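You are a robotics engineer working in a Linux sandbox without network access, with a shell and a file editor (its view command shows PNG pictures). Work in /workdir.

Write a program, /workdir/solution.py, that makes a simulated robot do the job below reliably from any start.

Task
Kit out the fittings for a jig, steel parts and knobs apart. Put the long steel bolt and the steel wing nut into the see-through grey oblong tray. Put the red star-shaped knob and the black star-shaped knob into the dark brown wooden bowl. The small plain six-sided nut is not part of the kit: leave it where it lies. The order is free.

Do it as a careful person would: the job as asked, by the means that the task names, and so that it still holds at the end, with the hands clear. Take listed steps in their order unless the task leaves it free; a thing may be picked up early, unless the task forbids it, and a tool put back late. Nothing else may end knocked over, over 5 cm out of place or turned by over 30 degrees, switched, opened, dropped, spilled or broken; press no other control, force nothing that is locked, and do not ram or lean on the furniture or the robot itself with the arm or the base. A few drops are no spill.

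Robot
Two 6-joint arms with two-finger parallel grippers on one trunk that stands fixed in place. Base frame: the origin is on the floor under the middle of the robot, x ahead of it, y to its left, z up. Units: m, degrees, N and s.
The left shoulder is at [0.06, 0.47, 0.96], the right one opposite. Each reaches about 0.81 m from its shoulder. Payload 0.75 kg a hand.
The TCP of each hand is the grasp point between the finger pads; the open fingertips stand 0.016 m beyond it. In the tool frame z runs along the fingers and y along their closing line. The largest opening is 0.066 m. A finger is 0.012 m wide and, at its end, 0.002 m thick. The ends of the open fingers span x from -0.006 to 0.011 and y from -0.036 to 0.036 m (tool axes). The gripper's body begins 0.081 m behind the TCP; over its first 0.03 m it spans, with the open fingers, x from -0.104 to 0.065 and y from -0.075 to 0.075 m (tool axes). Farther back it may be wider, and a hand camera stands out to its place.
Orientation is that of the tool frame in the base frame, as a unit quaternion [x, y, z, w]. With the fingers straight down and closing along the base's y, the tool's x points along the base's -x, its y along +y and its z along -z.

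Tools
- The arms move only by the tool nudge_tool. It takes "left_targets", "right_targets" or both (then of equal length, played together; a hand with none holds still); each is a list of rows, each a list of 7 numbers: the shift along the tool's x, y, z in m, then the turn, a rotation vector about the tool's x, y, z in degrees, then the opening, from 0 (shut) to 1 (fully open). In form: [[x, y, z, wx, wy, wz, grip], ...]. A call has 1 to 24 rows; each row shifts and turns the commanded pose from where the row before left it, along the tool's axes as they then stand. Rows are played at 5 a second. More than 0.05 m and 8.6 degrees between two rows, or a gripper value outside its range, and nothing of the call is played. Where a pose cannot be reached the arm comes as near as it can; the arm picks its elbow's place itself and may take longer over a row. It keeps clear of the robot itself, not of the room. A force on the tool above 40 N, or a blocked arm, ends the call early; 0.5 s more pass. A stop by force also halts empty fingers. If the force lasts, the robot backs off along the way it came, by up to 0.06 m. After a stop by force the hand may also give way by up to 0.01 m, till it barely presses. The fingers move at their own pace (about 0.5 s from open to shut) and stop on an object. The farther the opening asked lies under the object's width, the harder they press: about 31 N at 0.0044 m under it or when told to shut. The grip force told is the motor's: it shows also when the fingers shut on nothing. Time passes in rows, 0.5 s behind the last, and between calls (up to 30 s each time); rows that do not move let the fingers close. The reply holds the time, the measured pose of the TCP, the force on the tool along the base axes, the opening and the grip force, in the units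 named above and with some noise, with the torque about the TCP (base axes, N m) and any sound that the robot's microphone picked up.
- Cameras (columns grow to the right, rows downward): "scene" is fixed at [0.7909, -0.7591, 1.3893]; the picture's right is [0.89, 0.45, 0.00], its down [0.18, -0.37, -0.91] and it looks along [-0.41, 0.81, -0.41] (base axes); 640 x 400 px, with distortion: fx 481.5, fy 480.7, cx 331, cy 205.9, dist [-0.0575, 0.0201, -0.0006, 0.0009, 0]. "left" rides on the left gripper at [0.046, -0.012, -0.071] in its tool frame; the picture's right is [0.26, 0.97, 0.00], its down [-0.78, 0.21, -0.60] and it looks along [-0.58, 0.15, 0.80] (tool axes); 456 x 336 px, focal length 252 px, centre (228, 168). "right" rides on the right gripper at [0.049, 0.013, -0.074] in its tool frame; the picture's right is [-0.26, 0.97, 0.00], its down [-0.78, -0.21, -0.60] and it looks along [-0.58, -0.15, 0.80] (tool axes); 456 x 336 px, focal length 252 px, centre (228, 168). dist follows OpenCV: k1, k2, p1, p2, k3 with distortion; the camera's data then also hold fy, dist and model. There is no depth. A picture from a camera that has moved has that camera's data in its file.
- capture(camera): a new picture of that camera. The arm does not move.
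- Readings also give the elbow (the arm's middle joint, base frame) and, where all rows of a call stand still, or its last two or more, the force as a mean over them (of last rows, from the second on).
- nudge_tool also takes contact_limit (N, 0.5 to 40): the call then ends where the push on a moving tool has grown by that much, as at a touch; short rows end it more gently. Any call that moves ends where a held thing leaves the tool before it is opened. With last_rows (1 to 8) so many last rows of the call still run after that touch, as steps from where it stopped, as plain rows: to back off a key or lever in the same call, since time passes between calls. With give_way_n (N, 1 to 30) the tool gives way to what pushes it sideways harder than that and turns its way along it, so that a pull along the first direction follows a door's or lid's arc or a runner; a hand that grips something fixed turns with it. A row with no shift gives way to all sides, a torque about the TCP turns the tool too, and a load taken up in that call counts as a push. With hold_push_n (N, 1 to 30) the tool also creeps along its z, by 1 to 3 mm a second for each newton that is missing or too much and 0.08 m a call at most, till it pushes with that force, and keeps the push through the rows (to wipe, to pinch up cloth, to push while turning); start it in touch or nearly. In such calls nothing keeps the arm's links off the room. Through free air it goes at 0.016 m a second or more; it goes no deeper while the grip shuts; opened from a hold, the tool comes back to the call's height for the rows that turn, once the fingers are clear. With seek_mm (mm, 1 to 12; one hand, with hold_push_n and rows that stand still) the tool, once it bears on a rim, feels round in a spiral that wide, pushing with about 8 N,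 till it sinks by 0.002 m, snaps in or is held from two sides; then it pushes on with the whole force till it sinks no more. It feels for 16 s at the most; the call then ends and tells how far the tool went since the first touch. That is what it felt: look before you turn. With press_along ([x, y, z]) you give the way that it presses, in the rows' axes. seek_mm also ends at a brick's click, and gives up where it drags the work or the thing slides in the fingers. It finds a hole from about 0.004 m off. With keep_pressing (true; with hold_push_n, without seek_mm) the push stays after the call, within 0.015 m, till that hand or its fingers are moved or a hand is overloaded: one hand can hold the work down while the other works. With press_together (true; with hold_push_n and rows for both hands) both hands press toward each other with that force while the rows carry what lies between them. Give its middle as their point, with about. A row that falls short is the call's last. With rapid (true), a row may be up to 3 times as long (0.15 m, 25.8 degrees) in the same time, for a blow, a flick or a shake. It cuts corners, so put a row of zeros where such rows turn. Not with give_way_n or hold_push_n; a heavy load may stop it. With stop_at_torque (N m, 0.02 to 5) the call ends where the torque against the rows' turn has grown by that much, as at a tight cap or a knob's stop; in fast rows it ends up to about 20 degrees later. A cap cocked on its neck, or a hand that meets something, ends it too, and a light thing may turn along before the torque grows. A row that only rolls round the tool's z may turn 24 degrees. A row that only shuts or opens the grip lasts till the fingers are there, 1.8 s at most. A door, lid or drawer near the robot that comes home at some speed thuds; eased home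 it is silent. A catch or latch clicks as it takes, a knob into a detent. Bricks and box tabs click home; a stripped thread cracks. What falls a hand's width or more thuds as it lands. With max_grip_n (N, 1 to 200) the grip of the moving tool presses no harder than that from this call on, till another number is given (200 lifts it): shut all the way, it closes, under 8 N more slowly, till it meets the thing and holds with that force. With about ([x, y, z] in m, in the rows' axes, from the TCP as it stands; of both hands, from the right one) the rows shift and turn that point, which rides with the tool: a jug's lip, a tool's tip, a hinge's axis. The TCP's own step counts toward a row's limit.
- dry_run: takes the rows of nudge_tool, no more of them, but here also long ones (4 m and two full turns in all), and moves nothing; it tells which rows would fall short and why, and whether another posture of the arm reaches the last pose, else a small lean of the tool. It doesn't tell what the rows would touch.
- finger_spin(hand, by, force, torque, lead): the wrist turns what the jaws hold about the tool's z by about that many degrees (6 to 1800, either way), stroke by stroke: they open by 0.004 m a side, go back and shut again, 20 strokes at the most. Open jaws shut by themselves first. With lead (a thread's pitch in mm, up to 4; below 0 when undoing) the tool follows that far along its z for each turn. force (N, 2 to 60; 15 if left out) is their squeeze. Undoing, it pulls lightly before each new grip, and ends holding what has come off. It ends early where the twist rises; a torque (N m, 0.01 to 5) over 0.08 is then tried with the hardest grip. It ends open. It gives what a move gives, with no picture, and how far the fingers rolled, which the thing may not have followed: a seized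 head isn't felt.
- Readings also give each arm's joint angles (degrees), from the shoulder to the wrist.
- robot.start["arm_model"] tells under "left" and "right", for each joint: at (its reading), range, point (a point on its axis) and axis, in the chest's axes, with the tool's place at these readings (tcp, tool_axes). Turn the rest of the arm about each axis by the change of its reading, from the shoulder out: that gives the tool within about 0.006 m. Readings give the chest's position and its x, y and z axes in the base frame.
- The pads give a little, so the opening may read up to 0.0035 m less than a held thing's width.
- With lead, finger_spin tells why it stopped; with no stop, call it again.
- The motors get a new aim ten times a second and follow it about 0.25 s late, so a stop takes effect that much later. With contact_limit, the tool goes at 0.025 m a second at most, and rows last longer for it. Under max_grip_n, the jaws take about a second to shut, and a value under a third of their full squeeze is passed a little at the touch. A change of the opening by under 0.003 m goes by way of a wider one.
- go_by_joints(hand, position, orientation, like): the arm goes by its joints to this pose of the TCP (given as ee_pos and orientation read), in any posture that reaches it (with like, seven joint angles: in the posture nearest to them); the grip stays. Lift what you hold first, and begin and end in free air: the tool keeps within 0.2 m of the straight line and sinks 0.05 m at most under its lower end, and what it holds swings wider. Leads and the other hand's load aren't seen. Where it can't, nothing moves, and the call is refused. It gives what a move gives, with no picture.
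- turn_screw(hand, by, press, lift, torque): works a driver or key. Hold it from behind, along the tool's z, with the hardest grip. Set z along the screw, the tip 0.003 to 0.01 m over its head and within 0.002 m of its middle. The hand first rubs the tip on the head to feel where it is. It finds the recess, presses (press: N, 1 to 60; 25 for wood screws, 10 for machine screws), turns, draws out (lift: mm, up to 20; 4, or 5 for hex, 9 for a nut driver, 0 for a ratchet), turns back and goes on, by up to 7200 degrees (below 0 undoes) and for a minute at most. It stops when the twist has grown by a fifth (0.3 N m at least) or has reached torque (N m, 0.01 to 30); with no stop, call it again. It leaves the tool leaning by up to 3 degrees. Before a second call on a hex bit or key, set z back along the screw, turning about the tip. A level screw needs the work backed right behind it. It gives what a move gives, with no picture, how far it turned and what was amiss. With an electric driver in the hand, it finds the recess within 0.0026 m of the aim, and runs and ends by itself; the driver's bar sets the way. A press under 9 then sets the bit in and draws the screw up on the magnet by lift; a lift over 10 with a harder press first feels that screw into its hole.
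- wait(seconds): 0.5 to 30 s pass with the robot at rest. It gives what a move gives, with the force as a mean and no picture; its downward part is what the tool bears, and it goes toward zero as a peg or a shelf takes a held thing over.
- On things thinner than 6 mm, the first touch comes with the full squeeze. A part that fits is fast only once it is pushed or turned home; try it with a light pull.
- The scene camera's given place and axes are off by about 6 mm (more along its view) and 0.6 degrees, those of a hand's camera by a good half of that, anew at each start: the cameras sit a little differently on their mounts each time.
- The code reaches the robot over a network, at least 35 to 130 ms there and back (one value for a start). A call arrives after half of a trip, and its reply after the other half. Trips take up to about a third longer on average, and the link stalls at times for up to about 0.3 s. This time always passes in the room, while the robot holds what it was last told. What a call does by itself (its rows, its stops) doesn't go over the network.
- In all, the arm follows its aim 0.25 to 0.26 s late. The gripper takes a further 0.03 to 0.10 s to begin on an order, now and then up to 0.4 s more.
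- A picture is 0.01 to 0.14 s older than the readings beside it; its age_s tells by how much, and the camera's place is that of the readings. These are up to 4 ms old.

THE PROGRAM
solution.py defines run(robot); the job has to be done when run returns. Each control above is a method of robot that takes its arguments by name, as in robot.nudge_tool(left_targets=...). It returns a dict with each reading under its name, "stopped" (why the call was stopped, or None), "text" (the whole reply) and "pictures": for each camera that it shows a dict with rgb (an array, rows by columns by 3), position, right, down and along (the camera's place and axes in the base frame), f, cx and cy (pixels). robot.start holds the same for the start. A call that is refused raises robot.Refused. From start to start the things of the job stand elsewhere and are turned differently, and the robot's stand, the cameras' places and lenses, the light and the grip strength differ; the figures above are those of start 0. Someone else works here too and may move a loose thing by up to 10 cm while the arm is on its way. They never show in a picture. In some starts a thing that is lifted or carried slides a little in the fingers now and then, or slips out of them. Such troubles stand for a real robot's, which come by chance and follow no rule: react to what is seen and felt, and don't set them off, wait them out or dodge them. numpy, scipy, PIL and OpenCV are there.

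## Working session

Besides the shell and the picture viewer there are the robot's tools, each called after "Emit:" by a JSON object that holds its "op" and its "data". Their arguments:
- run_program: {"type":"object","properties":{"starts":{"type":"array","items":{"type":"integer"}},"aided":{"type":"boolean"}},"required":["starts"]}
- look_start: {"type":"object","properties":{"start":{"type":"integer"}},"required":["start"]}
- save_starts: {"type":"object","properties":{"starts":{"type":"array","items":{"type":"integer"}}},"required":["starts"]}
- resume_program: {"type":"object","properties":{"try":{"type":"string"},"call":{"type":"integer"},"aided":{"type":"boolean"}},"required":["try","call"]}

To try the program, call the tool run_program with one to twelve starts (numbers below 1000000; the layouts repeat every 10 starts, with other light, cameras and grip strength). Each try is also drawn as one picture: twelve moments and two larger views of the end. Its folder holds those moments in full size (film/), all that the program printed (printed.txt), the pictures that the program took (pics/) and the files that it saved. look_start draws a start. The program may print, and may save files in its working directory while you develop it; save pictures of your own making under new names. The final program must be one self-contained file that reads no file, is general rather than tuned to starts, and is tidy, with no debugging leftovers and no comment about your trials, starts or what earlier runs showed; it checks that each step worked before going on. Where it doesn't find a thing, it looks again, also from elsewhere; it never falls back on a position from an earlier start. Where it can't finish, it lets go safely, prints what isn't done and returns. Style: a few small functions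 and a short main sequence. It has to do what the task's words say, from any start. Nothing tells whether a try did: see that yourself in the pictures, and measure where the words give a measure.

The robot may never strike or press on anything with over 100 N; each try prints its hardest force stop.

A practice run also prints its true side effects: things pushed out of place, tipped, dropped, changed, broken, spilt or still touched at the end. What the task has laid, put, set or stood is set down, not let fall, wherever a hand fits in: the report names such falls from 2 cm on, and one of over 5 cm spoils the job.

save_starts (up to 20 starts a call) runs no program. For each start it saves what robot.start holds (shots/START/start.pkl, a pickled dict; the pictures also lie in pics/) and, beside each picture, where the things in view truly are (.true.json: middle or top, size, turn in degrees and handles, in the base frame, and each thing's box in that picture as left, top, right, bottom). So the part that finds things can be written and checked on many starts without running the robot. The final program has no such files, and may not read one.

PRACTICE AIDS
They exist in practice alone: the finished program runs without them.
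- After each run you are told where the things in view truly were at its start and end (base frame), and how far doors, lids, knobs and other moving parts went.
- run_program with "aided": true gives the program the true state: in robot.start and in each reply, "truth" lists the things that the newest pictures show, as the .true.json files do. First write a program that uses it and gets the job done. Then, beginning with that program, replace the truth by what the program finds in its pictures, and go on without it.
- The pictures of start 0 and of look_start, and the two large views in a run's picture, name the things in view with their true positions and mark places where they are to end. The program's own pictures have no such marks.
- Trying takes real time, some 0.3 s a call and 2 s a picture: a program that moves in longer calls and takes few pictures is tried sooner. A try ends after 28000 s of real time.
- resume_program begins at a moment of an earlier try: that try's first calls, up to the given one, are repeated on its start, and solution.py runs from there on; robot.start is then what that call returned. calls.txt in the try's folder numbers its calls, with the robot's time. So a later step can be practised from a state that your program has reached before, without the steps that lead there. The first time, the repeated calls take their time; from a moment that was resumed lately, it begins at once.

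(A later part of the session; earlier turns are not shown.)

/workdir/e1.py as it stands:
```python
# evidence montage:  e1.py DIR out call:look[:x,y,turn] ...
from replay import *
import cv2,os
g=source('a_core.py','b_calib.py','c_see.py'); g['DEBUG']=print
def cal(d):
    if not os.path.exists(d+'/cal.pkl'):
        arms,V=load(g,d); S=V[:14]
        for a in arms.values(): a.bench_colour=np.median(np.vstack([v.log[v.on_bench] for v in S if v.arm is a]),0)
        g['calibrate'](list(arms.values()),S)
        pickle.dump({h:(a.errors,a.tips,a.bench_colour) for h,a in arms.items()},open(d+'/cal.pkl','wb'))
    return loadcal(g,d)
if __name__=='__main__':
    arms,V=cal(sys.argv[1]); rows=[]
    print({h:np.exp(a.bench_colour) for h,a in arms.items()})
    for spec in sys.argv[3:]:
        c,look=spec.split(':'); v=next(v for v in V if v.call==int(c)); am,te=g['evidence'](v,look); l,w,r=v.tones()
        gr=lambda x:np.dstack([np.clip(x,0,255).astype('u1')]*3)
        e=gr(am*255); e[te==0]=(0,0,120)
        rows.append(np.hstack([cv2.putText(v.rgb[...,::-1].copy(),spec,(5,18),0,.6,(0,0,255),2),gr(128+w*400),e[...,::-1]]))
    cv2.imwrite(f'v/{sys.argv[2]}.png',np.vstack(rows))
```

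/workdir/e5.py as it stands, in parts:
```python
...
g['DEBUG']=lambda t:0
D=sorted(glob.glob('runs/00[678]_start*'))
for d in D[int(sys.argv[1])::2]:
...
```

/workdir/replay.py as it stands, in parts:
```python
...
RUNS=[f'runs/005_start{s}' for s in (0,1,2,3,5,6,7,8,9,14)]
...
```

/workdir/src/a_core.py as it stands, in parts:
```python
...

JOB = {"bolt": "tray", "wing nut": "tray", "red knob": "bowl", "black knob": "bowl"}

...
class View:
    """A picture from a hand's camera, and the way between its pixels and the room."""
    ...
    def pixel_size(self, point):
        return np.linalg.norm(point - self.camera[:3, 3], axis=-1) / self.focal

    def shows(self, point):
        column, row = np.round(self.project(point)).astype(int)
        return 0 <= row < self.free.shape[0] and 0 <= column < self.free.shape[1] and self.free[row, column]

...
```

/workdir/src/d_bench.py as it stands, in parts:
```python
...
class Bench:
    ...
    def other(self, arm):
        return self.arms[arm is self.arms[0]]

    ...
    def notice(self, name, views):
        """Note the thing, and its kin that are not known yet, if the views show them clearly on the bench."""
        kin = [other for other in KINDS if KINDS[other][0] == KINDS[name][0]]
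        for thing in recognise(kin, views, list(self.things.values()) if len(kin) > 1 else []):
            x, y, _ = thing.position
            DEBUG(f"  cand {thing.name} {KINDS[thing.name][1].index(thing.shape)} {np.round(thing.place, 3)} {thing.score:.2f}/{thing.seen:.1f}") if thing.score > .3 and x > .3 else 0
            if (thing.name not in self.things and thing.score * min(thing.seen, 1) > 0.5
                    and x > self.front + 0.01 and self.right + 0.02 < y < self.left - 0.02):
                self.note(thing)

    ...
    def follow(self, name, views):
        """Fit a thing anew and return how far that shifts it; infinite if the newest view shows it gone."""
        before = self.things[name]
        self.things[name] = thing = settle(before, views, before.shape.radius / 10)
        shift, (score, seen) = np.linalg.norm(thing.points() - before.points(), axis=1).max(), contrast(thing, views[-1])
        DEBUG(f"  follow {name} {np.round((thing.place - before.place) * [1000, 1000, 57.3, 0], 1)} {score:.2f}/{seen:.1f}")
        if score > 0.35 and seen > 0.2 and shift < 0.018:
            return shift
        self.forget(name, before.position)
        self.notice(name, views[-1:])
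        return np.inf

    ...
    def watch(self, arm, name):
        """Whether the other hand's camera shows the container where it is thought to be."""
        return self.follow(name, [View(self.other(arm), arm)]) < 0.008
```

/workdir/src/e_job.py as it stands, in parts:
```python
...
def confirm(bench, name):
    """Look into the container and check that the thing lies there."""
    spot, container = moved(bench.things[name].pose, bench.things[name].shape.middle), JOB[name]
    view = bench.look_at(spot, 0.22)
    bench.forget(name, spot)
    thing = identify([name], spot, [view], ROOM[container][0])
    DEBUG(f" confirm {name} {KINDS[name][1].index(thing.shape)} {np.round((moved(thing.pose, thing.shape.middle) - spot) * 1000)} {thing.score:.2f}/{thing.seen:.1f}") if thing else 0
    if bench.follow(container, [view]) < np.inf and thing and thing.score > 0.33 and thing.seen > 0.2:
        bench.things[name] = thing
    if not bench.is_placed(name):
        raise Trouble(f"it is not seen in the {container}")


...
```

```bash
cd /workdir && python3 - <<'E'
def sub(f, old, new, count=1):
    s=open(f).read(); assert old in s,(f,old); open(f,'w').write(s.replace(old,new,count))
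D='src/d_bench.py'
sub(D,"if score > 0.35 and seen > 0.2","if score > 0.45 and seen > 0.2")
sub(D,'''        """Whether the other hand's camera shows the container where it is thought to be."""
        return self.follow(name, [View(self.other(arm), arm)]) < 0.008
''','''        """Whether the other hand's camera shows the container about where it is thought to be."""
        before = self.things[name]
        if self.follow(name, [View(self.other(arm), arm)]) < 0.012:
            self.things[name] = before
        return self.things.get(name) is before
''')
E
cat > e6.py <<'E'
from e1 import *
g['DEBUG']=lambda t:0
D=RUNS+sorted(glob.glob('runs/00[678]_start*'))
for d in D[int(sys.argv[1])::2]:
    arms,V=cal(d); S=[v for h in arms for v in [w for w in V if w.arm.side==h][:7]]
    K=[g['recognise']([n],S,[])[0] for n in('tray','bowl','red knob','black knob')]; o=[]
    for t in g['recognise'](['bolt','wing nut','nut'],S,K):
        if t.score*min(t.seen,1)>.42:
            sp=g['moved'](t.pose,t.shape.middle)
            f=lambda W:' '.join('%.0f'%(g['identify']([n],sp,W,0).gain*1e6) for n in('bolt','wing nut','nut'))
            one=[g['identify'](['bolt','wing nut','nut'],sp,[v],0) for v in S if v.shows(sp) and v.pixel_size(sp)<.002]
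            o.append('%s%d %.2f/%.1f [%s] %s'%(t.name,g['KINDS'][t.name][1].index(t.shape),t.score,t.seen,f(S),''.join(x.name[0] if x.score*x.seen>.5 else '-' for x in one)))
    print(d[8:],' | '.join(o),flush=True)
E
(OMP_NUM_THREADS=1 python3 e6.py 0 > o0.txt 2>&1 & OMP_NUM_THREADS=1 python3 e6.py 1 > o1.txt 2>&1; wait); cat o0.txt o1.txt
```

```text
_start0 nut0 0.77/3.0 [376 853 1182] nnnn | bolt0 0.69/3.0 [1753 1160 677] bb | wing nut0 0.66/2.0 [-106 660 559] ww
_start2 bolt0 0.78/3.0 [2370 1080 696] bbbb | wing nut0 0.78/3.0 [328 987 708] www | bolt0 0.55/0.9 [305 174 105] - | nut0 0.45/3.0 [-1098 65 238] n-n
_start5 nut0 0.78/3.0 [-729 583 1076] nnn-nnn | wing nut0 0.70/1.9 [334 517 422] ww | bolt0 0.60/2.7 [1045 863 644] bb | wing nut0 0.47/1.2 [-809 -252 -660] b-
_start7 wing nut0 0.77/3.0 [74 1195 939] wwww | nut0 0.76/3.0 [499 799 995] nnnn | bolt0 0.70/3.0 [1970 1043 714] bb
_start9 nut0 0.77/3.0 [-743 444 802] nn | bolt0 0.70/2.9 [2299 1369 1126] bbb | wing nut0 0.69/3.0 [-6 830 510] ww
_start20 nut0 0.81/3.0 [258 844 1269] nnnn | bolt0 0.68/3.0 [1579 1143 716] bb | wing nut0 0.65/2.6 [-179 858 713] w-w
_start22 wing nut0 0.77/3.0 [227 983 690] www | bolt0 0.76/3.0 [2266 1028 655] bbbb | nut0 0.42/3.0 [-1063 6 184] --n
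_start24 nut0 0.83/2.8 [-148 881 1351] nnnnnw | wing nut0 0.77/2.6 [-324 971 710] www- | bolt0 0.62/3.0 [1696 1085 708] bbb | nut0 0.51/2.1 [-20 451 488] nn-
_start25 nut0 0.77/3.0 [369 596 1087] nnnnnn | wing nut0 0.67/2.1 [230 301 258] - | bolt0 0.61/2.0 [1083 888 719] -b
_start27 nut0 0.80/2.6 [-55 713 1053] n-nn | wing nut0 0.75/3.0 [-10 1026 863] wwww | bolt0 0.67/3.0 [1817 974 673] bb | nut0 0.45/1.0 [139 171 160] --b
_start1 wing nut0 0.78/3.0 [687 1321 1110] wwww | nut0 0.78/3.0 [-156 816 1146] nnnn
_start3 nut0 0.80/3.0 [-331 749 1283] nnnn | bolt0 0.72/3.0 [2341 1393 861] bb | wing nut0 0.67/3.0 [-188 897 707] wwww | nut0 0.43/2.4 [-345 -29 24] --
_start6 nut0 0.74/3.0 [-667 405 716] nnnn | wing nut0 0.70/1.9 [-45 572 487] ww | bolt0 0.63/2.9 [1682 904 763] bbb | nut0 0.44/1.2 [-260 10 16] --
_start8 nut0 0.80/3.0 [-598 717 1186] nnnnn | wing nut0 0.72/3.0 [-22 855 690] www | bolt0 0.71/3.0 [2026 1119 640] bb | nut0 0.42/2.9 [-370 -53 51] n---
_start14 nut0 0.81/3.0 [37 936 1360] nnnn | wing nut0 0.75/2.6 [36 851 655] w-ww | bolt0 0.58/2.9 [1272 853 459] bbb | nut0 0.55/1.4 [-7 72 120] n-
_start21 nut0 0.80/3.0 [-374 663 1280] nnnn | wing nut0 0.76/3.0 [179 1247 1047] wwwww | bolt0 0.66/2.0 [950 623 358] b | nut0 0.45/2.0 [-329 26 132] -n
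_start23 nut0 0.79/3.0 [-718 595 1180] nnn | bolt0 0.72/3.0 [2282 1342 805] bb | wing nut0 0.69/3.0 [-143 980 795] wwww
_start22 wing nut0 0.78/3.0 [250 972 703] www | bolt0 0.77/3.0 [2250 1260 648] bbbb
_start26 nut0 0.80/3.0 [-581 528 867] nnwnn | wing nut0 0.74/1.0 [-151 370 290] w | bolt0 0.68/3.0 [2203 1116 623] bbb | nut0 0.47/1.2 [-177 60 52] --
```

```bash
cd /workdir && ls -la . src runs && wc -l src/*.py && cat build.sh dev_log.py && cat src/a_core.py
```

```text
.:
total 408400
drwxr-xr-x  9 agent agent      4096 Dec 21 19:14 .
drwxr-xr-x 22 root  root       4096 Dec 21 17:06 ..
-rw-r--r--  1 agent agent      4337 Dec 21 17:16 ba.py
-rw-r--r--  1 agent agent      2312 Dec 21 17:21 ba2.py
-rw-r--r--  1 agent agent      1333 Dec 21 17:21 ba3.py
-rw-r--r--  1 agent agent        68 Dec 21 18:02 build.sh
-rw-r--r--  1 agent agent      1637 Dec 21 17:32 cov.py
-rw-r--r--  1 agent agent      1420 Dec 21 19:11 cov2.py
-rw-r--r--  1 agent agent       716 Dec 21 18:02 dev_log.py
-rw-r--r--  1 agent agent      1097 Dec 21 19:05 e1.py
-rw-r--r--  1 agent agent       998 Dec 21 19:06 e2.py
-rw-r--r--  1 agent agent      1185 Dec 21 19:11 e3.py
-rw-r--r--  1 agent agent       219 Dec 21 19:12 e4.py
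-rw-r--r--  1 agent agent       829 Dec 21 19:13 e5.py
-rw-r--r--  1 agent agent       889 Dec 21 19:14 e6.py
-rw-r--r--  1 agent agent      1440 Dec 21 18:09 f1.py
-rw-r--r--  1 agent agent      1280 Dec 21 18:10 f2.py
-rw-r--r--  1 agent agent   4665991 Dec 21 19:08 grey0.pkl
-rw-r--r--  1 agent agent   3797949 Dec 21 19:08 grey1.pkl
-rw-r--r--  1 agent agent      1425 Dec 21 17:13 kin.py
-rw-r--r--  1 agent agent       492 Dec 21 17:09 lst.py
-rw-r--r--  1 agent agent       644 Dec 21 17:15 m3.py
-rw-r--r--  1 agent agent       809 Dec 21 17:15 m4.py
-rw-r--r--  1 agent agent       294 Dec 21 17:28 m5.py
-rw-r--r--  1 agent agent       662 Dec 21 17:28 m6.py
-rw-r--r--  1 agent agent       863 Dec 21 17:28 m7.py
-rw-r--r--  1 agent agent      1441 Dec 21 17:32 m8.py
-rw-r--r--  1 agent agent       664 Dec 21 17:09 mont.py
-rw-r--r--  1 agent agent       703 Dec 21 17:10 mont2.py
-rw-r--r--  1 agent agent      1325 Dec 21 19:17 o0.txt
-rw-r--r--  1 agent agent      1196 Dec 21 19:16 o1.txt
-rw-r--r--  1 agent agent      1356 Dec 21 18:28 p1.py
-rw-r--r--  1 agent agent       835 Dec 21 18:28 p2.py
-rw-r--r--  1 agent agent       775 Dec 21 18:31 p3.py
-rw-r--r--  1 agent agent       772 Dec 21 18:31 p4.py
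-rw-r--r--  1 agent agent      3270 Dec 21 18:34 p5.py
-rw-r--r--  1 agent agent       562 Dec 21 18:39 p6.py
drwxr-xr-x  2 agent agent      4096 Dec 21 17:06 pics
-rw-r--r--  1 agent agent      1261 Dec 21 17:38 q1.py
-rw-r--r--  1 agent agent      1052 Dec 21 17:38 q2.py
-rw-r--r--  1 agent agent      1070 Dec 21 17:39 q3.py
-rw-r--r--  1 agent agent      1302 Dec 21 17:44 q4.py
-rw-r--r--  1 agent agent      1530 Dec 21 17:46 q5.py
-rw-r--r--  1 agent agent       520 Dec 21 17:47 q6.py
-rw-r--r--  1 agent agent       837 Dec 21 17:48 q7.py
-rw-r--r--  1 agent agent      1098 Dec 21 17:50 q8.py
-rw-r--r--  1 agent agent      1149 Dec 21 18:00 q9.py
-rw-r--r--  1 agent agent       599 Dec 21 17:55 r1.py
-rw-r--r--  1 agent agent       436 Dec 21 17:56 r2.py
-rw-r--r--  1 agent agent      1081 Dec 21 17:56 r3.py
-rw-r--r--  1 agent agent       599 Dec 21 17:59 r4.py
-rw-r--r--  1 agent agent       833 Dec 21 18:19 r5.py
-rw-r--r--  1 agent agent      1660 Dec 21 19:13 replay.py
drwxr-xr-x 27 agent agent      4096 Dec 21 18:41 runs
drwxr-xr-x 22 agent agent      4096 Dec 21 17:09 shots
-rw-r--r--  1 agent agent     48326 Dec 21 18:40 solution.py
drwxr-xr-x  2 agent agent      4096 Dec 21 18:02 src
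drwxr-xr-x  2 agent agent      4096 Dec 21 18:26 src_old
drwxr-xr-x  3 agent agent      4096 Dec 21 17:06 start0
-rw-r--r--  1 agent agent 409434368 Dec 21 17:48 steel.pkl
-rw-r--r--  1 agent agent      1576 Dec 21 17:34 t_collect.py
drwxr-xr-x  2 agent agent      4096 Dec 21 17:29 v

runs:
total 108
drwxr-xr-x 27 agent agent 4096 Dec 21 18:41 .
drwxr-xr-x  9 agent agent 4096 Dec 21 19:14 ..
drwxr-xr-x  4 agent agent 4096 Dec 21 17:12 002_start0
drwxr-xr-x  4 agent agent 4096 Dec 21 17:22 003_start0
drwxr-xr-x  4 agent agent 4096 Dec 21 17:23 003_start4
drwxr-xr-x  4 agent agent 4096 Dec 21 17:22 003_start7
drwxr-xr-x  4 agent agent 4096 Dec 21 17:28 004_start4
drwxr-xr-x  4 agent agent 4096 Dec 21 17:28 004_start6
drwxr-xr-x  4 agent agent 4096 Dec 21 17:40 005_start0
drwxr-xr-x  4 agent agent 4096 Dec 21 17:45 005_start1
drwxr-xr-x  4 agent agent 4096 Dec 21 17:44 005_start14
drwxr-xr-x  4 agent agent 4096 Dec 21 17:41 005_start2
drwxr-xr-x  4 agent agent 4096 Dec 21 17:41 005_start3
drwxr-xr-x  4 agent agent 4096 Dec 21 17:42 005_start5
drwxr-xr-x  4 agent agent 4096 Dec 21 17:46 005_start6
drwxr-xr-x  4 agent agent 4096 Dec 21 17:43 005_start7
drwxr-xr-x  4 agent agent 4096 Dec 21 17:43 005_start8
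drwxr-xr-x  4 agent agent 4096 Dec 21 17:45 005_start9
drwxr-xr-x  4 agent agent 4096 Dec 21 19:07 006_start20
drwxr-xr-x  4 agent agent 4096 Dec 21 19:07 007_start21
drwxr-xr-x  4 agent agent 4096 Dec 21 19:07 007_start22
drwxr-xr-x  4 agent agent 4096 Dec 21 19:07 007_start23
drwxr-xr-x  4 agent agent 4096 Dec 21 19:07 007_start24
drwxr-xr-x  4 agent agent 4096 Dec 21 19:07 008_start22
drwxr-xr-x  4 agent agent 4096 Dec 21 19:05 008_start25
drwxr-xr-x  4 agent agent 4096 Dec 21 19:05 008_start26
drwxr-xr-x  4 agent agent 4096 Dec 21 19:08 008_start27

src:
total 64
drwxr-xr-x 2 agent agent  4096 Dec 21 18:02 .
drwxr-xr-x 9 agent agent  4096 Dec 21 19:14 ..
-rw-r--r-- 1 agent agent 13584 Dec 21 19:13 a_core.py
-rw-r--r-- 1 agent agent  6526 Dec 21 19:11 b_calib.py
-rw-r--r-- 1 agent agent 10852 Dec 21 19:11 c_see.py
-rw-r--r-- 1 agent agent  7561 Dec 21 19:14 d_bench.py
-rw-r--r-- 1 agent agent  9526 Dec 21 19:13 e_job.py
  292 src/a_core.py
  124 src/b_calib.py
  207 src/c_see.py
  145 src/d_bench.py
  182 src/e_job.py
  950 total
cat src/*.py dev_log.py > solution.py; python3 -c "import solution"


# ---- development harness
import pickle as _pickle
class _Rec:
    def __init__(s, robot): s.r = robot; s.start = robot.start; s.Refused = robot.Refused; s.log = [('start', {}, robot.start)]
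    def __getattr__(s, n):
        def f(**k):
            o = getattr(s.r, n)(**k); s.log.append((n, k, o)); return o
        return f
_run = run
def run(robot):
    rec = _Rec(robot)
    try: _run(rec)
    finally: _pickle.dump(rec.log, open('log.pkl', 'wb'))

_REC = []
_init = _Rec.__init__
def _init2(s, robot): _init(s, robot); _REC.append(s)
_Rec.__init__ = _init2
def DEBUG(text):
    t = next((o['time'] for n, k, o in _REC[-1].log[::-1] if 'time' in o), 0)
    print(f'[{len(_REC[-1].log) - 1} {t:.0f}s]', text)
import copy
import itertools

import cv2
import numpy as np
from scipy.optimize import least_squares
from scipy.spatial.transform import Rotation

BENCH = 0.93                          # height of the bench top; each arm measures its own offset
OPEN, EMPTY = 0.066, 0.002
LINK, HAND = 0.303, 0.200              # upper arm or forearm; wrist to TCP
EASY_STRETCH, FULL_STRETCH = 0.586, 0.604
TIP_CORNERS = np.array([[0.0095, -0.033, 0.016], [0.0095, 0.033, 0.016]])

JOB = {"bolt": "tray", "wing nut": "tray", "red knob": "bowl", "black knob": "bowl"}

# Looks over an arm's own half of the bench: ahead, outward, and heading (inward), tilt and roll.
SURVEY = [(0.30, 0.35, 60, -10, 0), (0.35, 0.15, 30, 0, 0), (0.45, 0.20, 60, 20, -60), (0.54, 0.22, 40, 30, 30),
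          (0.55, 0.35, 25, 20, 0), (0.55, 0.35, 0, 20, -60), (0.45, 0.38, 30, 0, -30), (0.40, 0.40, 0, -10, 0)]
HIGH, HOVER, RELEASE, CELL = BENCH + 0.22, 0.09, 0.018, 0.0025


class Trouble(Exception):
    """A step did not work; the thing at hand is looked for and tried anew."""


class Lost(Trouble):
    """A thing was looked for all over the bench, in vain."""


# ---------------------------------------------------------------- geometry

def frame(position=(0, 0, 0), rotvec=(0, 0, 0)):
    pose = np.eye(4)
    pose[:3, :3] = cv2.Rodrigues(np.array(rotvec, float))[0]
    pose[:3, 3] = position
    return pose


def hand_pose(position, heading, tilt, roll=0):
    """Fingers down, tilted toward the heading, then rolled about their own axis."""
    pose = frame(position)
    pose[:3, :3] = Rotation.from_euler("ZYZ", [heading, 180 - tilt, roll], degrees=True).as_matrix()
    return pose


def moved(pose, points):
    return points @ pose[:3, :3].T + pose[:3, 3]


def hinge(axis, point, angle):
    pose = frame(rotvec=axis * angle)
    pose[:3, 3] = point - pose[:3, :3] @ point
    return pose


def turn_between(start, goal):
    return Rotation.from_matrix(start[:3, :3].T @ goal[:3, :3]).as_rotvec()


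def twist(start, goal):
    return np.r_[(goal - start)[:3, 3], start[:3, :3] @ turn_between(start, goal)]


def between(start, goal, count=12):
    """Poses along the straight way."""
    turn, shift = turn_between(start, goal), (goal - start)[:3, 3]
    return [frame(shift * share) @ start @ frame(rotvec=turn * share) for share in np.linspace(0, 1, count)]


def grid(*spans, step=0.008):
    """Points that fill a box."""
    axes = [np.linspace(low, high, int(np.ceil((high - low) / step)) + 1) for low, high in spans]
    return np.stack(np.meshgrid(*axes, indexing="ij"), -1).reshape(-1, len(spans))


def disc(radius):
    return cv2.getStructuringElement(cv2.MORPH_ELLIPSE, (2 * radius + 1,) * 2)


def fingers(opening):
    """The two fingers as point clouds in the tool frame."""
    slices = [(0.016, 0.006, 0.002)] + [(0.016 - d, 0.006 + 0.34 * d, 0.002 + 0.42 * d)
                                        for d in (0.006, 0.012, 0.02, 0.03, 0.04, 0.05, 0.062)]
    finger = np.vstack([grid((0.003 - wide, 0.003 + wide), (opening / 2, opening / 2 + thick), (z, z))
                        for z, wide, thick in slices + [(-0.066, 0.027, 0.034)]])
    return finger * [1, -1, 1], finger


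# Rail, camera, camera mount, housing and wrist, in the tool frame.
BODY = np.vstack([grid((-0.035, 0.035), (-0.075, 0.075), (-0.081, -0.081)),
                  grid((0.035, 0.056), (-0.025, 0.025), (-0.068, -0.068)),
                  grid((0.065, 0.065), (-0.025, 0.025), (-0.1, -0.081)),
                  grid((-0.104, -0.035), (-0.03, 0.03), (-0.081, -0.081)),
                  grid((-0.04, 0.04), (-0.05, 0.05), (-0.24, -0.1), step=0.025)])


def hand_cloud(*openings):
    return np.vstack([BODY] + [finger for opening in openings for finger in fingers(opening)])


def tilt_of(pose):
    return np.degrees(np.arccos(-pose[2, 2]))


# ---------------------------------------------------------------- the arms

class Arm:
    """One arm, with the errors of its readings as measured from its own pictures."""

    # Joint offsets, camera shift, camera turn, base shift: how large each is expected to be.
    SPREAD = np.r_[np.radians([1, 1, 1, 3, 3, 3]), [0.004] * 3, np.radians([0.4] * 3), 0.006, 0.006, 0.01]
    # How far a soft joint trails its command, either way.
    PLAY = np.radians([0.1, 1.1, 0.45, 0.2, 0.35, 0.1])

    def __init__(self, robot, side):
        self.robot, self.side, self.reply = robot, side, robot.start
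        self.model = robot.start["arm_model"][side]
        self.chest = np.array(robot.start["chest position"])
        self.shoulder = self.chest + self.model["point"][1]
        self.outward = np.sign(self.shoulder[1])
        self.errors, self.slack = np.zeros(len(self.SPREAD)), np.zeros(6)
        self.mount = np.linalg.inv(self.read_pose()) @ camera_frame(robot.start["pictures"][side])
        self.tips = self.bench_colour = None
        self.grip, self.load, self.source = OPEN, None, None    # what it holds, and the pose it was taken in

    def reading(self, name):
        return self.reply[f"{self.side}_{name}"]

    def read_pose(self):
        return frame(self.reading("ee_pos"), Rotation.from_quat(self.reading("orientation")).as_rotvec())

    def joint_axes(self):
        chain, axes = frame(self.chest), []
        for axis, point, at, angle in zip(np.array(self.model["axis"]), np.array(self.model["point"]),
                                          self.model["at"], self.reading("joint angles")):
            if axis.any():
                axes.append((chain[:3, :3] @ axis, moved(chain, point)))
                chain = chain @ hinge(axis, point, np.radians(angle - at))
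        return axes

    def corrected(self, read_pose, axes):
        chain = frame(self.errors[12:])
        for (axis, point), offset in zip(axes, self.errors):
            chain = chain @ hinge(axis, point, offset)
        return chain @ read_pose

    def pose(self):
        return self.corrected(self.read_pose(), self.joint_axes())

    def bearing(self, point):
        return np.degrees(np.arctan2(*(point - self.shoulder)[1::-1]))

    def wrist(self, pose):
        """The wrist's place as seen from the shoulder."""
        return pose[:3, 3] - HAND * pose[:3, 2] - self.shoulder - self.errors[12:]

    def reaches(self, pose, limit=FULL_STRETCH):
        wrist = self.wrist(pose)
        stretch, out = np.linalg.norm(wrist), np.linalg.norm(wrist[:2])
        if stretch > limit:
            return False
        slope = np.arctan2(wrist[2], out) - np.arccos(stretch / (2 * LINK))
        along = np.r_[np.cos(slope) * wrist[:2] / out, np.sin(slope)] @ pose[:3, 2]
        under = np.r_[np.sin(slope) * wrist[:2] / out, -np.cos(slope)] @ pose[:3, 2]
        return along > -0.5 and under > 0.2

    def raised(self, pose, height):
        """The pose at this height or over it, drawn back as far as the reach demands."""
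        pose = pose.copy()
        pose[2, 3] = max(pose[2, 3], height)
        while np.linalg.norm(self.wrist(pose)) > EASY_STRETCH:
            pose[:2, 3] -= 0.005 * self.wrist(pose)[:2]
        return pose

    def look_pose(self, spot, distance, swing=0, least_tilt=0):
        """The steepest pose in easy reach that shows the spot just clear of the fingertips."""
        sight = moved(self.mount, distance * np.array([0, -0.33, 0.94]))
        poses = [hand_pose(spot, self.bearing(spot) + swing, tilt) @ frame(-sight) for tilt in range(least_tilt, 55, 5)]
        return next((pose for pose in poses if self.reaches(pose, EASY_STRETCH)), self.raised(poses[-1], 0))

    def play(self, rows):
        """Play the rows at the present grip; returns why they were stopped, if they were."""
        rows = [[*map(float, row), self.grip / OPEN] for row in rows]
        for first in range(0, len(rows), 24):
            try:
                self.reply = self.robot.nudge_tool(**{f"{self.side}_targets": rows[first:first + 24]})
            except self.robot.Refused as refusal:
                raise Trouble(f"a move was refused: {refusal}") from refusal
            if self.reply["stopped"]:
                break
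        if self.load is not None and self.reading("opening") < EMPTY:
            self.load = None
            raise Trouble("it slipped out of the fingers")
        return self.reply["stopped"]

    def set_grip(self, opening):
        self.grip = min(opening, OPEN)
        self.play(np.zeros((3, 6)))

    def jacobian(self):
        tcp = self.read_pose()[:3, 3]
        return np.array([np.r_[np.cross(axis, tcp - point), axis] for axis, point in self.joint_axes()]).T

    def step(self, goal, stride):
        """One straight move by what is missing to the goal, and by the play of the joints that reverse."""
        missing, read = twist(self.pose(), goal), self.read_pose()[:3, :3]
        wanted = np.linalg.pinv(self.jacobian()) @ missing
        extra = (np.sign(wanted) * self.PLAY - self.slack) * np.minimum(abs(wanted) / 0.003, 1)
        shift, turn = (missing + self.jacobian() @ extra).reshape(2, 3) @ read
        count = int(max(np.linalg.norm(shift), 0.22 * np.linalg.norm(turn)) / stride) + 1
        stopped = self.play([np.r_[frame(rotvec=-turn * k / count)[:3, :3] @ shift, np.degrees(turn)] / count
                             for k in range(count)] + [np.zeros(6)])
        whole, left = np.array([missing, twist(self.pose(), goal)]) @ np.linalg.pinv(self.jacobian()).T
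        self.slack = np.clip(self.slack + extra + left + np.where(abs(whole - left) > 0.03, whole, 0),
                             -self.PLAY, self.PLAY)
        return stopped

    def go(self, goal, within=0.008, stride=0.03, tries=8):
        """Step till the hand is that near the goal; returns how far off it stays."""
        stops = 0
        for _ in range(tries):
            stops += bool(self.step(goal, stride / (1 + 2 * stops)))
            miss = np.linalg.norm((goal - self.pose())[:3, 3])
            DEBUG(f"   go {self.side} err {np.round((self.pose() - goal)[:3, 3] * 1000, 1)} turn {np.degrees(np.linalg.norm(turn_between(self.pose(), goal))):.1f} D {np.linalg.norm(self.wrist(goal)):.3f} F {self.reading('wrist_force')} open {self.reading('opening')} {self.reply['stopped'] or ''}")
            if stops > 2:
                raise Trouble(f"the {self.side} arm was stopped: {self.reply['stopped']}")
            if miss < within and not self.reply["stopped"]:
                break
        return miss


# ---------------------------------------------------------------- pictures

def camera_frame(picture):
    pose = frame(picture["position"])
    pose[:3, :3] = np.column_stack([picture["right"], picture["down"], picture["along"]])
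    return pose


class View:
    """A picture from a hand's camera, and the way between its pixels and the room."""

    def __init__(self, arm, *other_arms):
        picture = arm.robot.capture(camera=arm.side)["pictures"][arm.side]
        self.arm, self.rgb, self.focal = arm, picture["rgb"], picture["f"]
        self.centre = np.array([picture["cx"], picture["cy"]]) - 0.5
        self.read_pose = camera_frame(picture) @ np.linalg.inv(arm.mount)
        self.axes, self.opening = arm.joint_axes(), arm.reading("opening")
        self.evidence = {}
        self.update()
        hands = self.silhouette([moved(self.tool, finger) for finger in fingers(self.opening)] + [
            moved(other.pose(), part) for other in other_arms for part in (BODY, *fingers(other.reading("opening")))])
        spots = self.ground(np.stack(np.meshgrid(*map(np.arange, hands.shape[::-1])), -1))
        self.areas = np.minimum(self.pixel_size(spots), 0.004).astype(np.float32) ** 2
        self.free = cv2.dilate(hands, disc(12 if arm.tips is None else 4)) == 0
        self.on_bench = self.free & (abs(spots[..., 0] - 0.65) < 0.35) & (abs(spots[..., 1]) < 0.55)
        self.log = np.log(cv2.GaussianBlur(self.rgb.astype(np.float32), (0, 0), 0.8) + 4)

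    def update(self):
        self.tool = self.arm.corrected(self.read_pose, self.axes)
        self.camera = self.tool @ self.arm.mount @ frame(self.arm.errors[6:9], self.arm.errors[9:12])

    def project(self, points):
        local = (points - self.camera[:3, 3]) @ self.camera[:3, :3]
        return self.centre + self.focal * local[..., :2] / np.maximum(local[..., 2:], 0.004)

    def ground(self, pixels, height=0.0):
        """Where the pixels' rays come down to this height over the bench."""
        flat = (pixels - self.centre) / self.focal
        rays = np.concatenate([flat, np.ones_like(flat[..., :1])], -1) @ self.camera[:3, :3].T
        return self.camera[:3, 3] + rays * (BENCH + height - self.camera[2, 3]) / np.minimum(rays[..., 2:], -0.01)

    def pixel_size(self, point):
        return np.linalg.norm(point - self.camera[:3, 3], axis=-1) / self.focal

    def shows(self, point):
        column, row = np.round(self.project(point)).astype(int)
        return 0 <= row < self.free.shape[0] and 0 <= column < self.free.shape[1] and self.free[row, column]

    def silhouette(self, parts):
        mask = np.zeros(self.rgb.shape[:2], np.uint8)
        for part in parts:
            ahead = part[(part - self.camera[:3, 3]) @ self.camera[:3, 2] > 0]
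            if len(ahead):
                cv2.fillConvexPoly(mask, cv2.convexHull((self.project(ahead) * 8).astype(np.int32)), 1, shift=3)
        return mask

    def tones(self):
        """Brightness, warmth (red over blue) and redness (red over green), against the bench's."""
        red, green, blue = np.moveaxis(self.log - self.arm.bench_colour, -1, 0)
        return (red + green + blue) / 3, red - blue, red - green
```

```bash
cd /workdir && cat src/b_calib.py src/c_see.py
```

```text
# ---------------------------------------------------------------- calibration

TEXEL = 0.0015
BENCH_GRID = np.stack(np.meshgrid(np.arange(0.24, 1.0, TEXEL), np.arange(-0.62, 0.62, TEXEL), [BENCH],
                                  indexing="ij"), -1)[:, :, 0].astype(np.float32)
DITHER = np.random.default_rng(0).normal(0, 0.001, BENCH_GRID.shape[:2]).astype(np.float32)


def find_tips(views):
    """Pixels of the open fingertips' corners: the fingers are what stays dark in every picture."""
    brightest = np.max([view.rgb.mean(2) for view in views], 0).astype(np.float32)
    tips = []
    for corner, inward in zip(views[0].project(moved(views[0].tool, TIP_CORNERS)), (1, -1)):
        window = cv2.resize(cv2.getRectSubPix(brightest, (60, 60), tuple(corner)), None, fx=4, fy=4)
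        rows, columns = np.nonzero(window < np.percentile(window, [3, 70]).mean())
        tip = np.argmax(inward * columns - rows)
        tips.append(corner + (np.array([columns[tip], rows[tip]]) + 0.5) / 4 - 30)
    return np.array(tips)


def bare_bench(view):
    """Where on the grid the view shows nothing but bench."""
    light, warmth, _ = view.tones()
    plain = (view.on_bench & (abs(warmth - 0.02) < 0.11) & (abs(light + 0.1) < 0.4)).astype(np.uint8)
    plain = cv2.erode(cv2.morphologyEx(plain, cv2.MORPH_CLOSE, disc(1)), disc(3))
    near = np.linalg.norm(BENCH_GRID - view.camera[:3, 3], axis=-1) < min(0.55, 3 * (view.camera[2, 3] - BENCH))
    return cv2.remap(plain, view.project(BENCH_GRID).astype(np.float32), None, cv2.INTER_NEAREST) * near


def extent(views):
    """Where the bare bench ends: at the front, to the right and to the left."""
    bare, xs, ys = np.max([bare_bench(view) for view in views], 0), BENCH_GRID[:, 0, 0], BENCH_GRID[0, :, 1]
    before = xs[(bare[:, abs(ys) < 0.45].mean(1) < 0.3) & (xs < 0.5)]
    across = ys[bare[abs(xs - 0.6) < 0.15].mean(0) > 0.15]
    return before.max(initial=0.3), across.min(initial=-0.3), across.max(initial=0.3)


def flatten(view):
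    """Keep with the view the bench's specks and scratches as they would look from straight above."""
    seen = bare_bench(view).astype(np.float32)
    flat = cv2.remap(view.tones()[0], view.project(BENCH_GRID).astype(np.float32), None, cv2.INTER_LINEAR) * seen
    fine, coarse = (cv2.GaussianBlur(flat, (0, 0), s) / (cv2.GaussianBlur(seen, (0, 0), s) + 1e-6) for s in (0.8, 4))
    view.grain = np.where(seen > 0, np.clip(fine - coarse, -0.03, 0.03), DITHER)
    view.usable, view.flattened_as = cv2.blur(seen, (33, 33)) > 0.85, copy.copy(view)


def match(one, other, search, half=16):
    """The same spots of the bench in two views, as pixels of each."""
    wide, pairs = half + search, []
    middles = np.argwhere((one.usable & other.usable)[wide:-wide:12, wide:-wide:12]) * 12 + wide
    for i, j in middles[::len(middles) // 40 + 1]:
        fit = cv2.matchTemplate(other.grain[i - wide:i + wide + 1, j - wide:j + wide + 1],
                                one.grain[i - half:i + half + 1, j - half:j + half + 1], cv2.TM_CCOEFF_NORMED)
        _, best, _, (x, y) = cv2.minMaxLoc(fit)
        if best < 0.45 or min(x, y) == 0 or max(x, y) == 2 * search:
            continue
        before, after = fit[[y - 1, y], [x, x - 1]], fit[[y + 1, y], [x, x + 1]]
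        shift = np.array([y, x]) - search + (after - before) / (4 * best - 2 * (before + after) + 1e-9)
        if cv2.circle(fit, (x, y), 5, 0, -1).max() < 0.8 * best:
            pairs.append([BENCH_GRID[i, j], BENCH_GRID[i, j] + np.r_[shift * TEXEL, 0]])
    if len(pairs) < 4:
        return []
    pairs = np.array(pairs)
    return [(one, other, one.flattened_as.project(pairs[:, 0]), other.flattened_as.project(pairs[:, 1]))]


def fit_errors(arms, views, matches, scale):
    """Set the arms' errors so that matched spots coincide and the fingertips are where they are seen."""
    views = [view for view in views if view.arm in arms]
    matches = [m for m in matches if m[0].arm in arms or m[1].arm in arms]

    def misfit(values):
        for arm, part in zip(arms, values.reshape(len(arms), -1)):
            arm.errors = part * Arm.SPREAD
        for view in views:
            view.update()
        spots = np.concatenate([[[0, 0]]] + [np.vstack([other.project(one.ground(here)) - there,
                                                        one.project(other.ground(there)) - here])
                                             for one, other, here, there in matches]).ravel()
        softened = np.sign(spots) * scale * np.sqrt(np.log1p((spots / scale) ** 2))
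        firsts = [next(view for view in views if view.arm is arm) for arm in arms]
        tips = [view.project(moved(view.tool, TIP_CORNERS)) - view.arm.tips for view in firsts]
        return np.r_[softened, 3 * np.ravel(tips), values]

    start = np.concatenate([arm.errors / Arm.SPREAD for arm in arms])
    misfit(least_squares(misfit, start, max_nfev=10, ftol=1e-4).x)


def calibrate(arms, views):
    """Measure the arms' errors from overlapping views, coarsely and then finely; returns the matches."""
    for arm in arms:
        arm.tips = find_tips([view for view in views if view.arm is arm])
    for search, scales in ((40, (10, 2)), (10, (0.7,))):
        for view in views:
            flatten(view)
        matches = [m for k, one in enumerate(views) for other in views[:k] for m in match(one, other, search)]
        for scale in scales:
            fit_errors(arms, views, matches, scale)
    return matches


def refine(view, views, matches):
    """Add a new view to the calibration, which keeps it true in the posture at hand."""
    flatten(view)
    nearest = sorted(views, key=lambda other: -np.count_nonzero(view.usable & other.usable))[:4]
    found = [m for other in nearest for m in match(view, other, 8)]
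    if found:
        views.append(view)
        matches += found
        fit_errors([view.arm], views, matches, 0.7)


def survey(arm):
    """Views of the arm's half of the bench, taken clear of what the first of them show at its side."""
    views = []
    for ahead, out, heading, tilt, roll in SURVEY:
        if len(views) >= 3:
            out = min(out, max(arm.outward * np.array(extent(views)[1:])) - 0.08)
        arm.go(hand_pose((ahead, arm.outward * out, HIGH), -arm.outward * heading, tilt, -arm.outward * roll), 0.03)
        views.append(View(arm))
        arm.bench_colour = np.median(np.vstack([view.log[view.on_bench] for view in views]), 0)
    arm.go(hand_pose((0.3, arm.outward * 0.3, HIGH), 0, 0), 0.03)
    return views

# ---------------------------------------------------------------- shapes

def rings(*levels):
    """A body of revolution from (radius, height) pairs, in mm."""
    points = []
    for radius, height in levels:
        angles = np.linspace(0, 2 * np.pi, max(12, int(radius * 0.8)), endpoint=False)
        points.append(np.c_[radius * np.cos(angles), radius * np.sin(angles), np.full_like(angles, height)])
    return np.vstack(points) / 1000


class Shape:
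    """A thing in one way of lying, as convex parts. It is gripped at `grip`, closing along its y."""

    def __init__(self, parts, grip=(0, 0, 0), width=0, period=360, unseen=(), tipped=(0, 0, 0)):
        pose = frame(rotvec=np.radians(tipped))
        pose[2, 3] = -moved(pose, np.vstack([*parts, *unseen]))[:, 2].min()
        pose[:2, 3] = -moved(pose, np.array(grip) / 1000)[:2]
        self.parts = [moved(pose, part) for part in parts]
        self.points = moved(pose, np.vstack([*parts, *unseen]))
        self.grip, self.width, self.period = moved(pose, np.array(grip) / 1000), width / 1000, period
        self.middle = np.vstack(self.parts).mean(0)
        self.radius = np.linalg.norm(self.points[:, :2], axis=1).max()


BOLT = [rings((9.2, -23), (9.2, -15.5)), rings(*[(5, z) for z in np.linspace(-15.5, 35, 7)])]
WING = np.array([[x, y, z] for x, z in [(4, 2), (4, 10), (13, 18), (17, 19), (19, 15), (14, 7)]
                 for y in (-1.2, 1.2)]) / 1000
WING_NUT = [rings((7.5, 0), (6, 10)), WING, WING * [-1, 1, 1]]
STAR, STUD = [rings((19, 0), (20, 4), (20, 10), (18, 14), (10, 14))], [rings((4, 20), (4, 30), (4, 40)), rings((23, 2), (23, 12))]
KNOB = [Shape(STAR, (0, 0, 30), 8, period=0, unseen=STUD),
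        Shape(STAR, (0, 0, 7), 43, unseen=STUD, tipped=(0, 120, 0))]
TRAY = np.array([[*point, z] for point in grid((-0.09, 0.09), (-0.05, 0.05), step=0.007)
                 for z in ([0, 0.002] if abs(point[0]) < 0.089 and abs(point[1]) < 0.049 else [0, 0.035])])
BOWL = rings((33, 0), (50, 12), (63, 28), (70, 42), (73, 55), (68, 55), (65, 42), (58, 29), (53, 22), (47, 16),
             (41, 11), (34, 7), (26, 6), (18, 6), (10, 6), (2, 6))

# For each thing: what it looks like, and its ways of lying.
KINDS = {
    "tray": ("grey", [Shape([TRAY], period=180)]),
    "bowl": ("brown", [Shape([BOWL], period=0)]),
    "red knob": ("red", KNOB),
    "black knob": ("black", KNOB),
    "bolt": ("steel", [Shape(BOLT, width=10, tipped=(0, 93, 0))]),
    "wing nut": ("steel", [Shape(WING_NUT, (0, 0, 6), 13, period=180),
                           Shape(WING_NUT, (0, 0, 6), 13, tipped=(105, 0, 0))]),
    "nut": ("steel", [Shape([rings((9, 0), (9, 8))], period=0)]),
}


# For each container: the height of its floor, and where in it things may be set down.
ROOM = {"tray": (0.002, grid((-0.054, 0.054), (-0.012, 0.012), (0, 0), step=0.018)),
        "bowl": (0.01, rings((22, 0), (29, 0), (36, 0)))}


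class Thing:
    """A thing at a place (x, y, turn and height over the bench), with how well the views bear that out."""

    def __init__(self, name, shape, place):
        self.name, self.shape, self.place = name, shape, np.array(place, float)
        self.pose = frame((*self.place[:2], BENCH + self.place[3]), (0, 0, self.place[2]))
        self.position = self.pose[:3, 3]
        self.gain = self.score = self.seen = 0.0

    def points(self):
        return moved(self.pose, self.shape.points)

    def covers(self, point, margin=0.0):
        outline = cv2.convexHull(self.points()[:, :2].astype(np.float32))
        return cv2.pointPolygonTest(outline, (float(point[0]), float(point[1])), True) > margin

    def shifted(self, shift):
        return Thing(self.name, self.shape, self.place + [shift[0], shift[1], 0, 0])


# ---------------------------------------------------------------- recognition

def ramp(value, low, high):
    return np.clip((value - low) / (high - low), 0, 1)


def local_median(image, scale, size):
    coded = np.clip(128 + image * scale, 0, 255).astype(np.uint8)
    return (cv2.medianBlur(coded, int(np.clip(size, 15, 121)) | 1) - 127.5) / scale


def evidence(view, look):
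    """For each pixel, how much it has this look (0 to 1), and whether it can tell."""
    if look not in view.evidence:
        light, warmth, redness = view.tones()
        brown = ramp(warmth, 0.08, 0.2) * ramp(redness, 0.6, 0.4) * ramp(light, -0.1, -0.3)
        telling = view.on_bench.copy()
        if look in ("red", "black", "grey"):
            telling &= (cv2.dilate(brown, disc(2)) if look == "grey" else cv2.erode(brown, disc(2))) < 0.5
        if look == "brown":
            amount = brown
        elif look == "red":
            amount = ramp(redness, 0.3, 0.6)
        elif look == "black":
            amount = ramp(light, -0.5, -0.85) * ramp(warmth, 0.05, -0.05)
        elif look == "grey":
            amount = ramp(warmth, -0.13, -0.21) * ramp(light, -0.9, -0.6)
            telling &= view.log[..., 0] < np.log(242)       # an overexposed red says nothing of the tint
        else:
            size = view.focal * 0.035 / (view.camera[2, 3] - BENCH + 0.03)
            ground_light, ground_warmth = local_median(light, 100, size), local_median(warmth, 250, size)
            tint = np.where(ground_warmth < -0.12, warmth - ground_warmth, np.minimum(warmth - ground_warmth, 0))
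            amount = ramp(np.hypot((light - ground_light) / 0.5, tint / 0.14), 0, 1)
            telling &= (ground_light > -0.85) & (ground_warmth < 0.16)
        view.evidence[look] = (amount * telling).astype(np.float32), telling.astype(np.float32)
    return view.evidence[look]


def gain(thing, views):
    """The area of the thing's outline that has its look, less the area that has not."""
    total = 0.0
    for view in views:
        amount, telling = evidence(view, KINDS[thing.name][0])
        outlines = [cv2.convexHull((view.project(moved(thing.pose, part)) * 8).astype(np.int32))
                    for part in thing.shape.parts]
        corners = np.vstack(outlines)[:, 0] // 8
        (left, top), (right, bottom) = np.maximum(corners.min(0), 0), np.maximum(corners.max(0) + 2, 0)
        window = np.s_[top:bottom, left:right]
        votes = (2 * amount[window] - telling[window]) * view.areas[window]
        if votes.size:
            mask = np.zeros(votes.shape, np.uint8)
            for outline in outlines:
                cv2.fillConvexPoly(mask, outline - np.int32([left * 8, top * 8]), 1, shift=3)
            total += votes[mask > 0].sum()
    return total


def contrast(thing, view):
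    """How far the thing's outline stands out from its surround, and the share of it that is in view."""
    amount, telling = evidence(view, KINDS[thing.name][0])
    parts, pixel = [moved(thing.pose, part) for part in thing.shape.parts], view.pixel_size(thing.position)
    inside = view.silhouette(parts)
    away = cv2.distanceTransform(1 - inside, cv2.DIST_L2, 3) * pixel
    inside, around = inside * telling, ((away > 0.003 + pixel) & (away < 0.010 + pixel)) * telling
    whole = cv2.contourArea(cv2.convexHull(view.project(np.vstack(parts)).astype(np.float32)))
    share = cv2.fillConvexPoly(np.zeros_like(telling), cv2.convexHull(view.project(np.vstack(parts)).astype(np.int32)), 1)
    return ((amount * inside).sum() / (inside.sum() + 1) - (amount * around).sum() / (around.sum() + 1),
            min(1.0, (share * telling).sum() / (whole + 1)))


def settle(thing, views, reach):
    """Shift and turn the thing, by steps from `reach` down, to where it fits the views best."""
    thing = Thing(thing.name, thing.shape, thing.place)
    thing.gain = gain(thing, views)
    ways = np.diag([1, 1, 1 / thing.shape.radius, 0])[:3 if thing.shape.period else 2]
    for _ in range(60):
        before = thing
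        for way in np.vstack([ways, -ways]):
            trial = Thing(thing.name, thing.shape, thing.place + way * reach)
            trial.gain = gain(trial, views)
            thing = trial if trial.gain > thing.gain else thing
        reach /= 2 if thing is before else 1
        if reach < 0.0004:
            break
    contrasts, shares = np.array([contrast(thing, view) for view in views]).T
    thing.score, thing.seen = contrasts @ shares / (shares.sum() + 1e-6), shares.sum()
    return thing


def blobs(look, views, shape, known, height):
    """Places where something has this look, other than on the known things; the most often seen first."""
    found = []
    for view in views:
        taken = cv2.dilate(view.silhouette([thing.points() for thing in known]), disc(3))
        solid = cv2.morphologyEx((evidence(view, look)[0] > 0.5) * (1 - taken), cv2.MORPH_CLOSE, disc(1))
        _, _, stats, middles = cv2.connectedComponentsWithStats(solid)
        for area, spot in zip(stats[1:, 4], view.ground(middles[1:], height + shape.middle[2])):
            area = area * (view.pixel_size(spot) / shape.radius) ** 2
            if area > 0.5 and view.pixel_size(spot) < max(0.002, shape.radius / 20):
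                found.append((min(area, 2), spot))
    spots, apart = [], max(0.02, 0.6 * shape.radius)
    for _, spot in sorted(found, key=lambda blob: -sum(
            area / (1 + np.linalg.norm(blob[1] - other) / apart) ** 4 for area, other in found)):
        if all(np.linalg.norm(spot - other) > apart for other in spots):
            spots.append(spot)
    return spots[:12]


def identify(names, spot, views, height):
    """Which of the named things, lying how, explains best what the nearest views show at the spot."""
    views = sorted((view for view in views if view.shows(spot)), key=lambda view: view.pixel_size(spot))[:3]
    fits = []
    for name in names:
        for rank, shape in enumerate(KINDS[name][1] if views else []):
            trials = [Thing(name, shape, (*(spot - moved(frame(rotvec=(0, 0, turn)), shape.middle))[:2], turn, height))
                      for turn in np.radians(np.arange(0, shape.period or 1, 20))]
            for trial in sorted(trials, key=lambda trial: -gain(trial, views))[:3]:
                fit = settle(trial, views, shape.radius / 5)
                fits.append((fit.gain - (0.1 * abs(fit.gain) if rank else 0), fit))
    return max(fits, key=lambda fit: fit[0])[1] if fits else None


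def recognise(names, views, known, height=0.0):
    """What the views show of the named things, which have one look; the clearest first."""
    smallest = min((KINDS[name][1][0] for name in names), key=lambda shape: shape.radius)
    spots = blobs(KINDS[names[0]][0], views, smallest, known, height)
    fits, found = [identify(names, spot, views, height) for spot in spots], []
    for thing in sorted(filter(None, fits), key=lambda thing: -thing.gain):
        if not any(other.covers(thing.position, -0.004) for other in known + found):
            found.append(thing)
    return sorted(found, key=lambda thing: -thing.score * min(thing.seen, 1))
```

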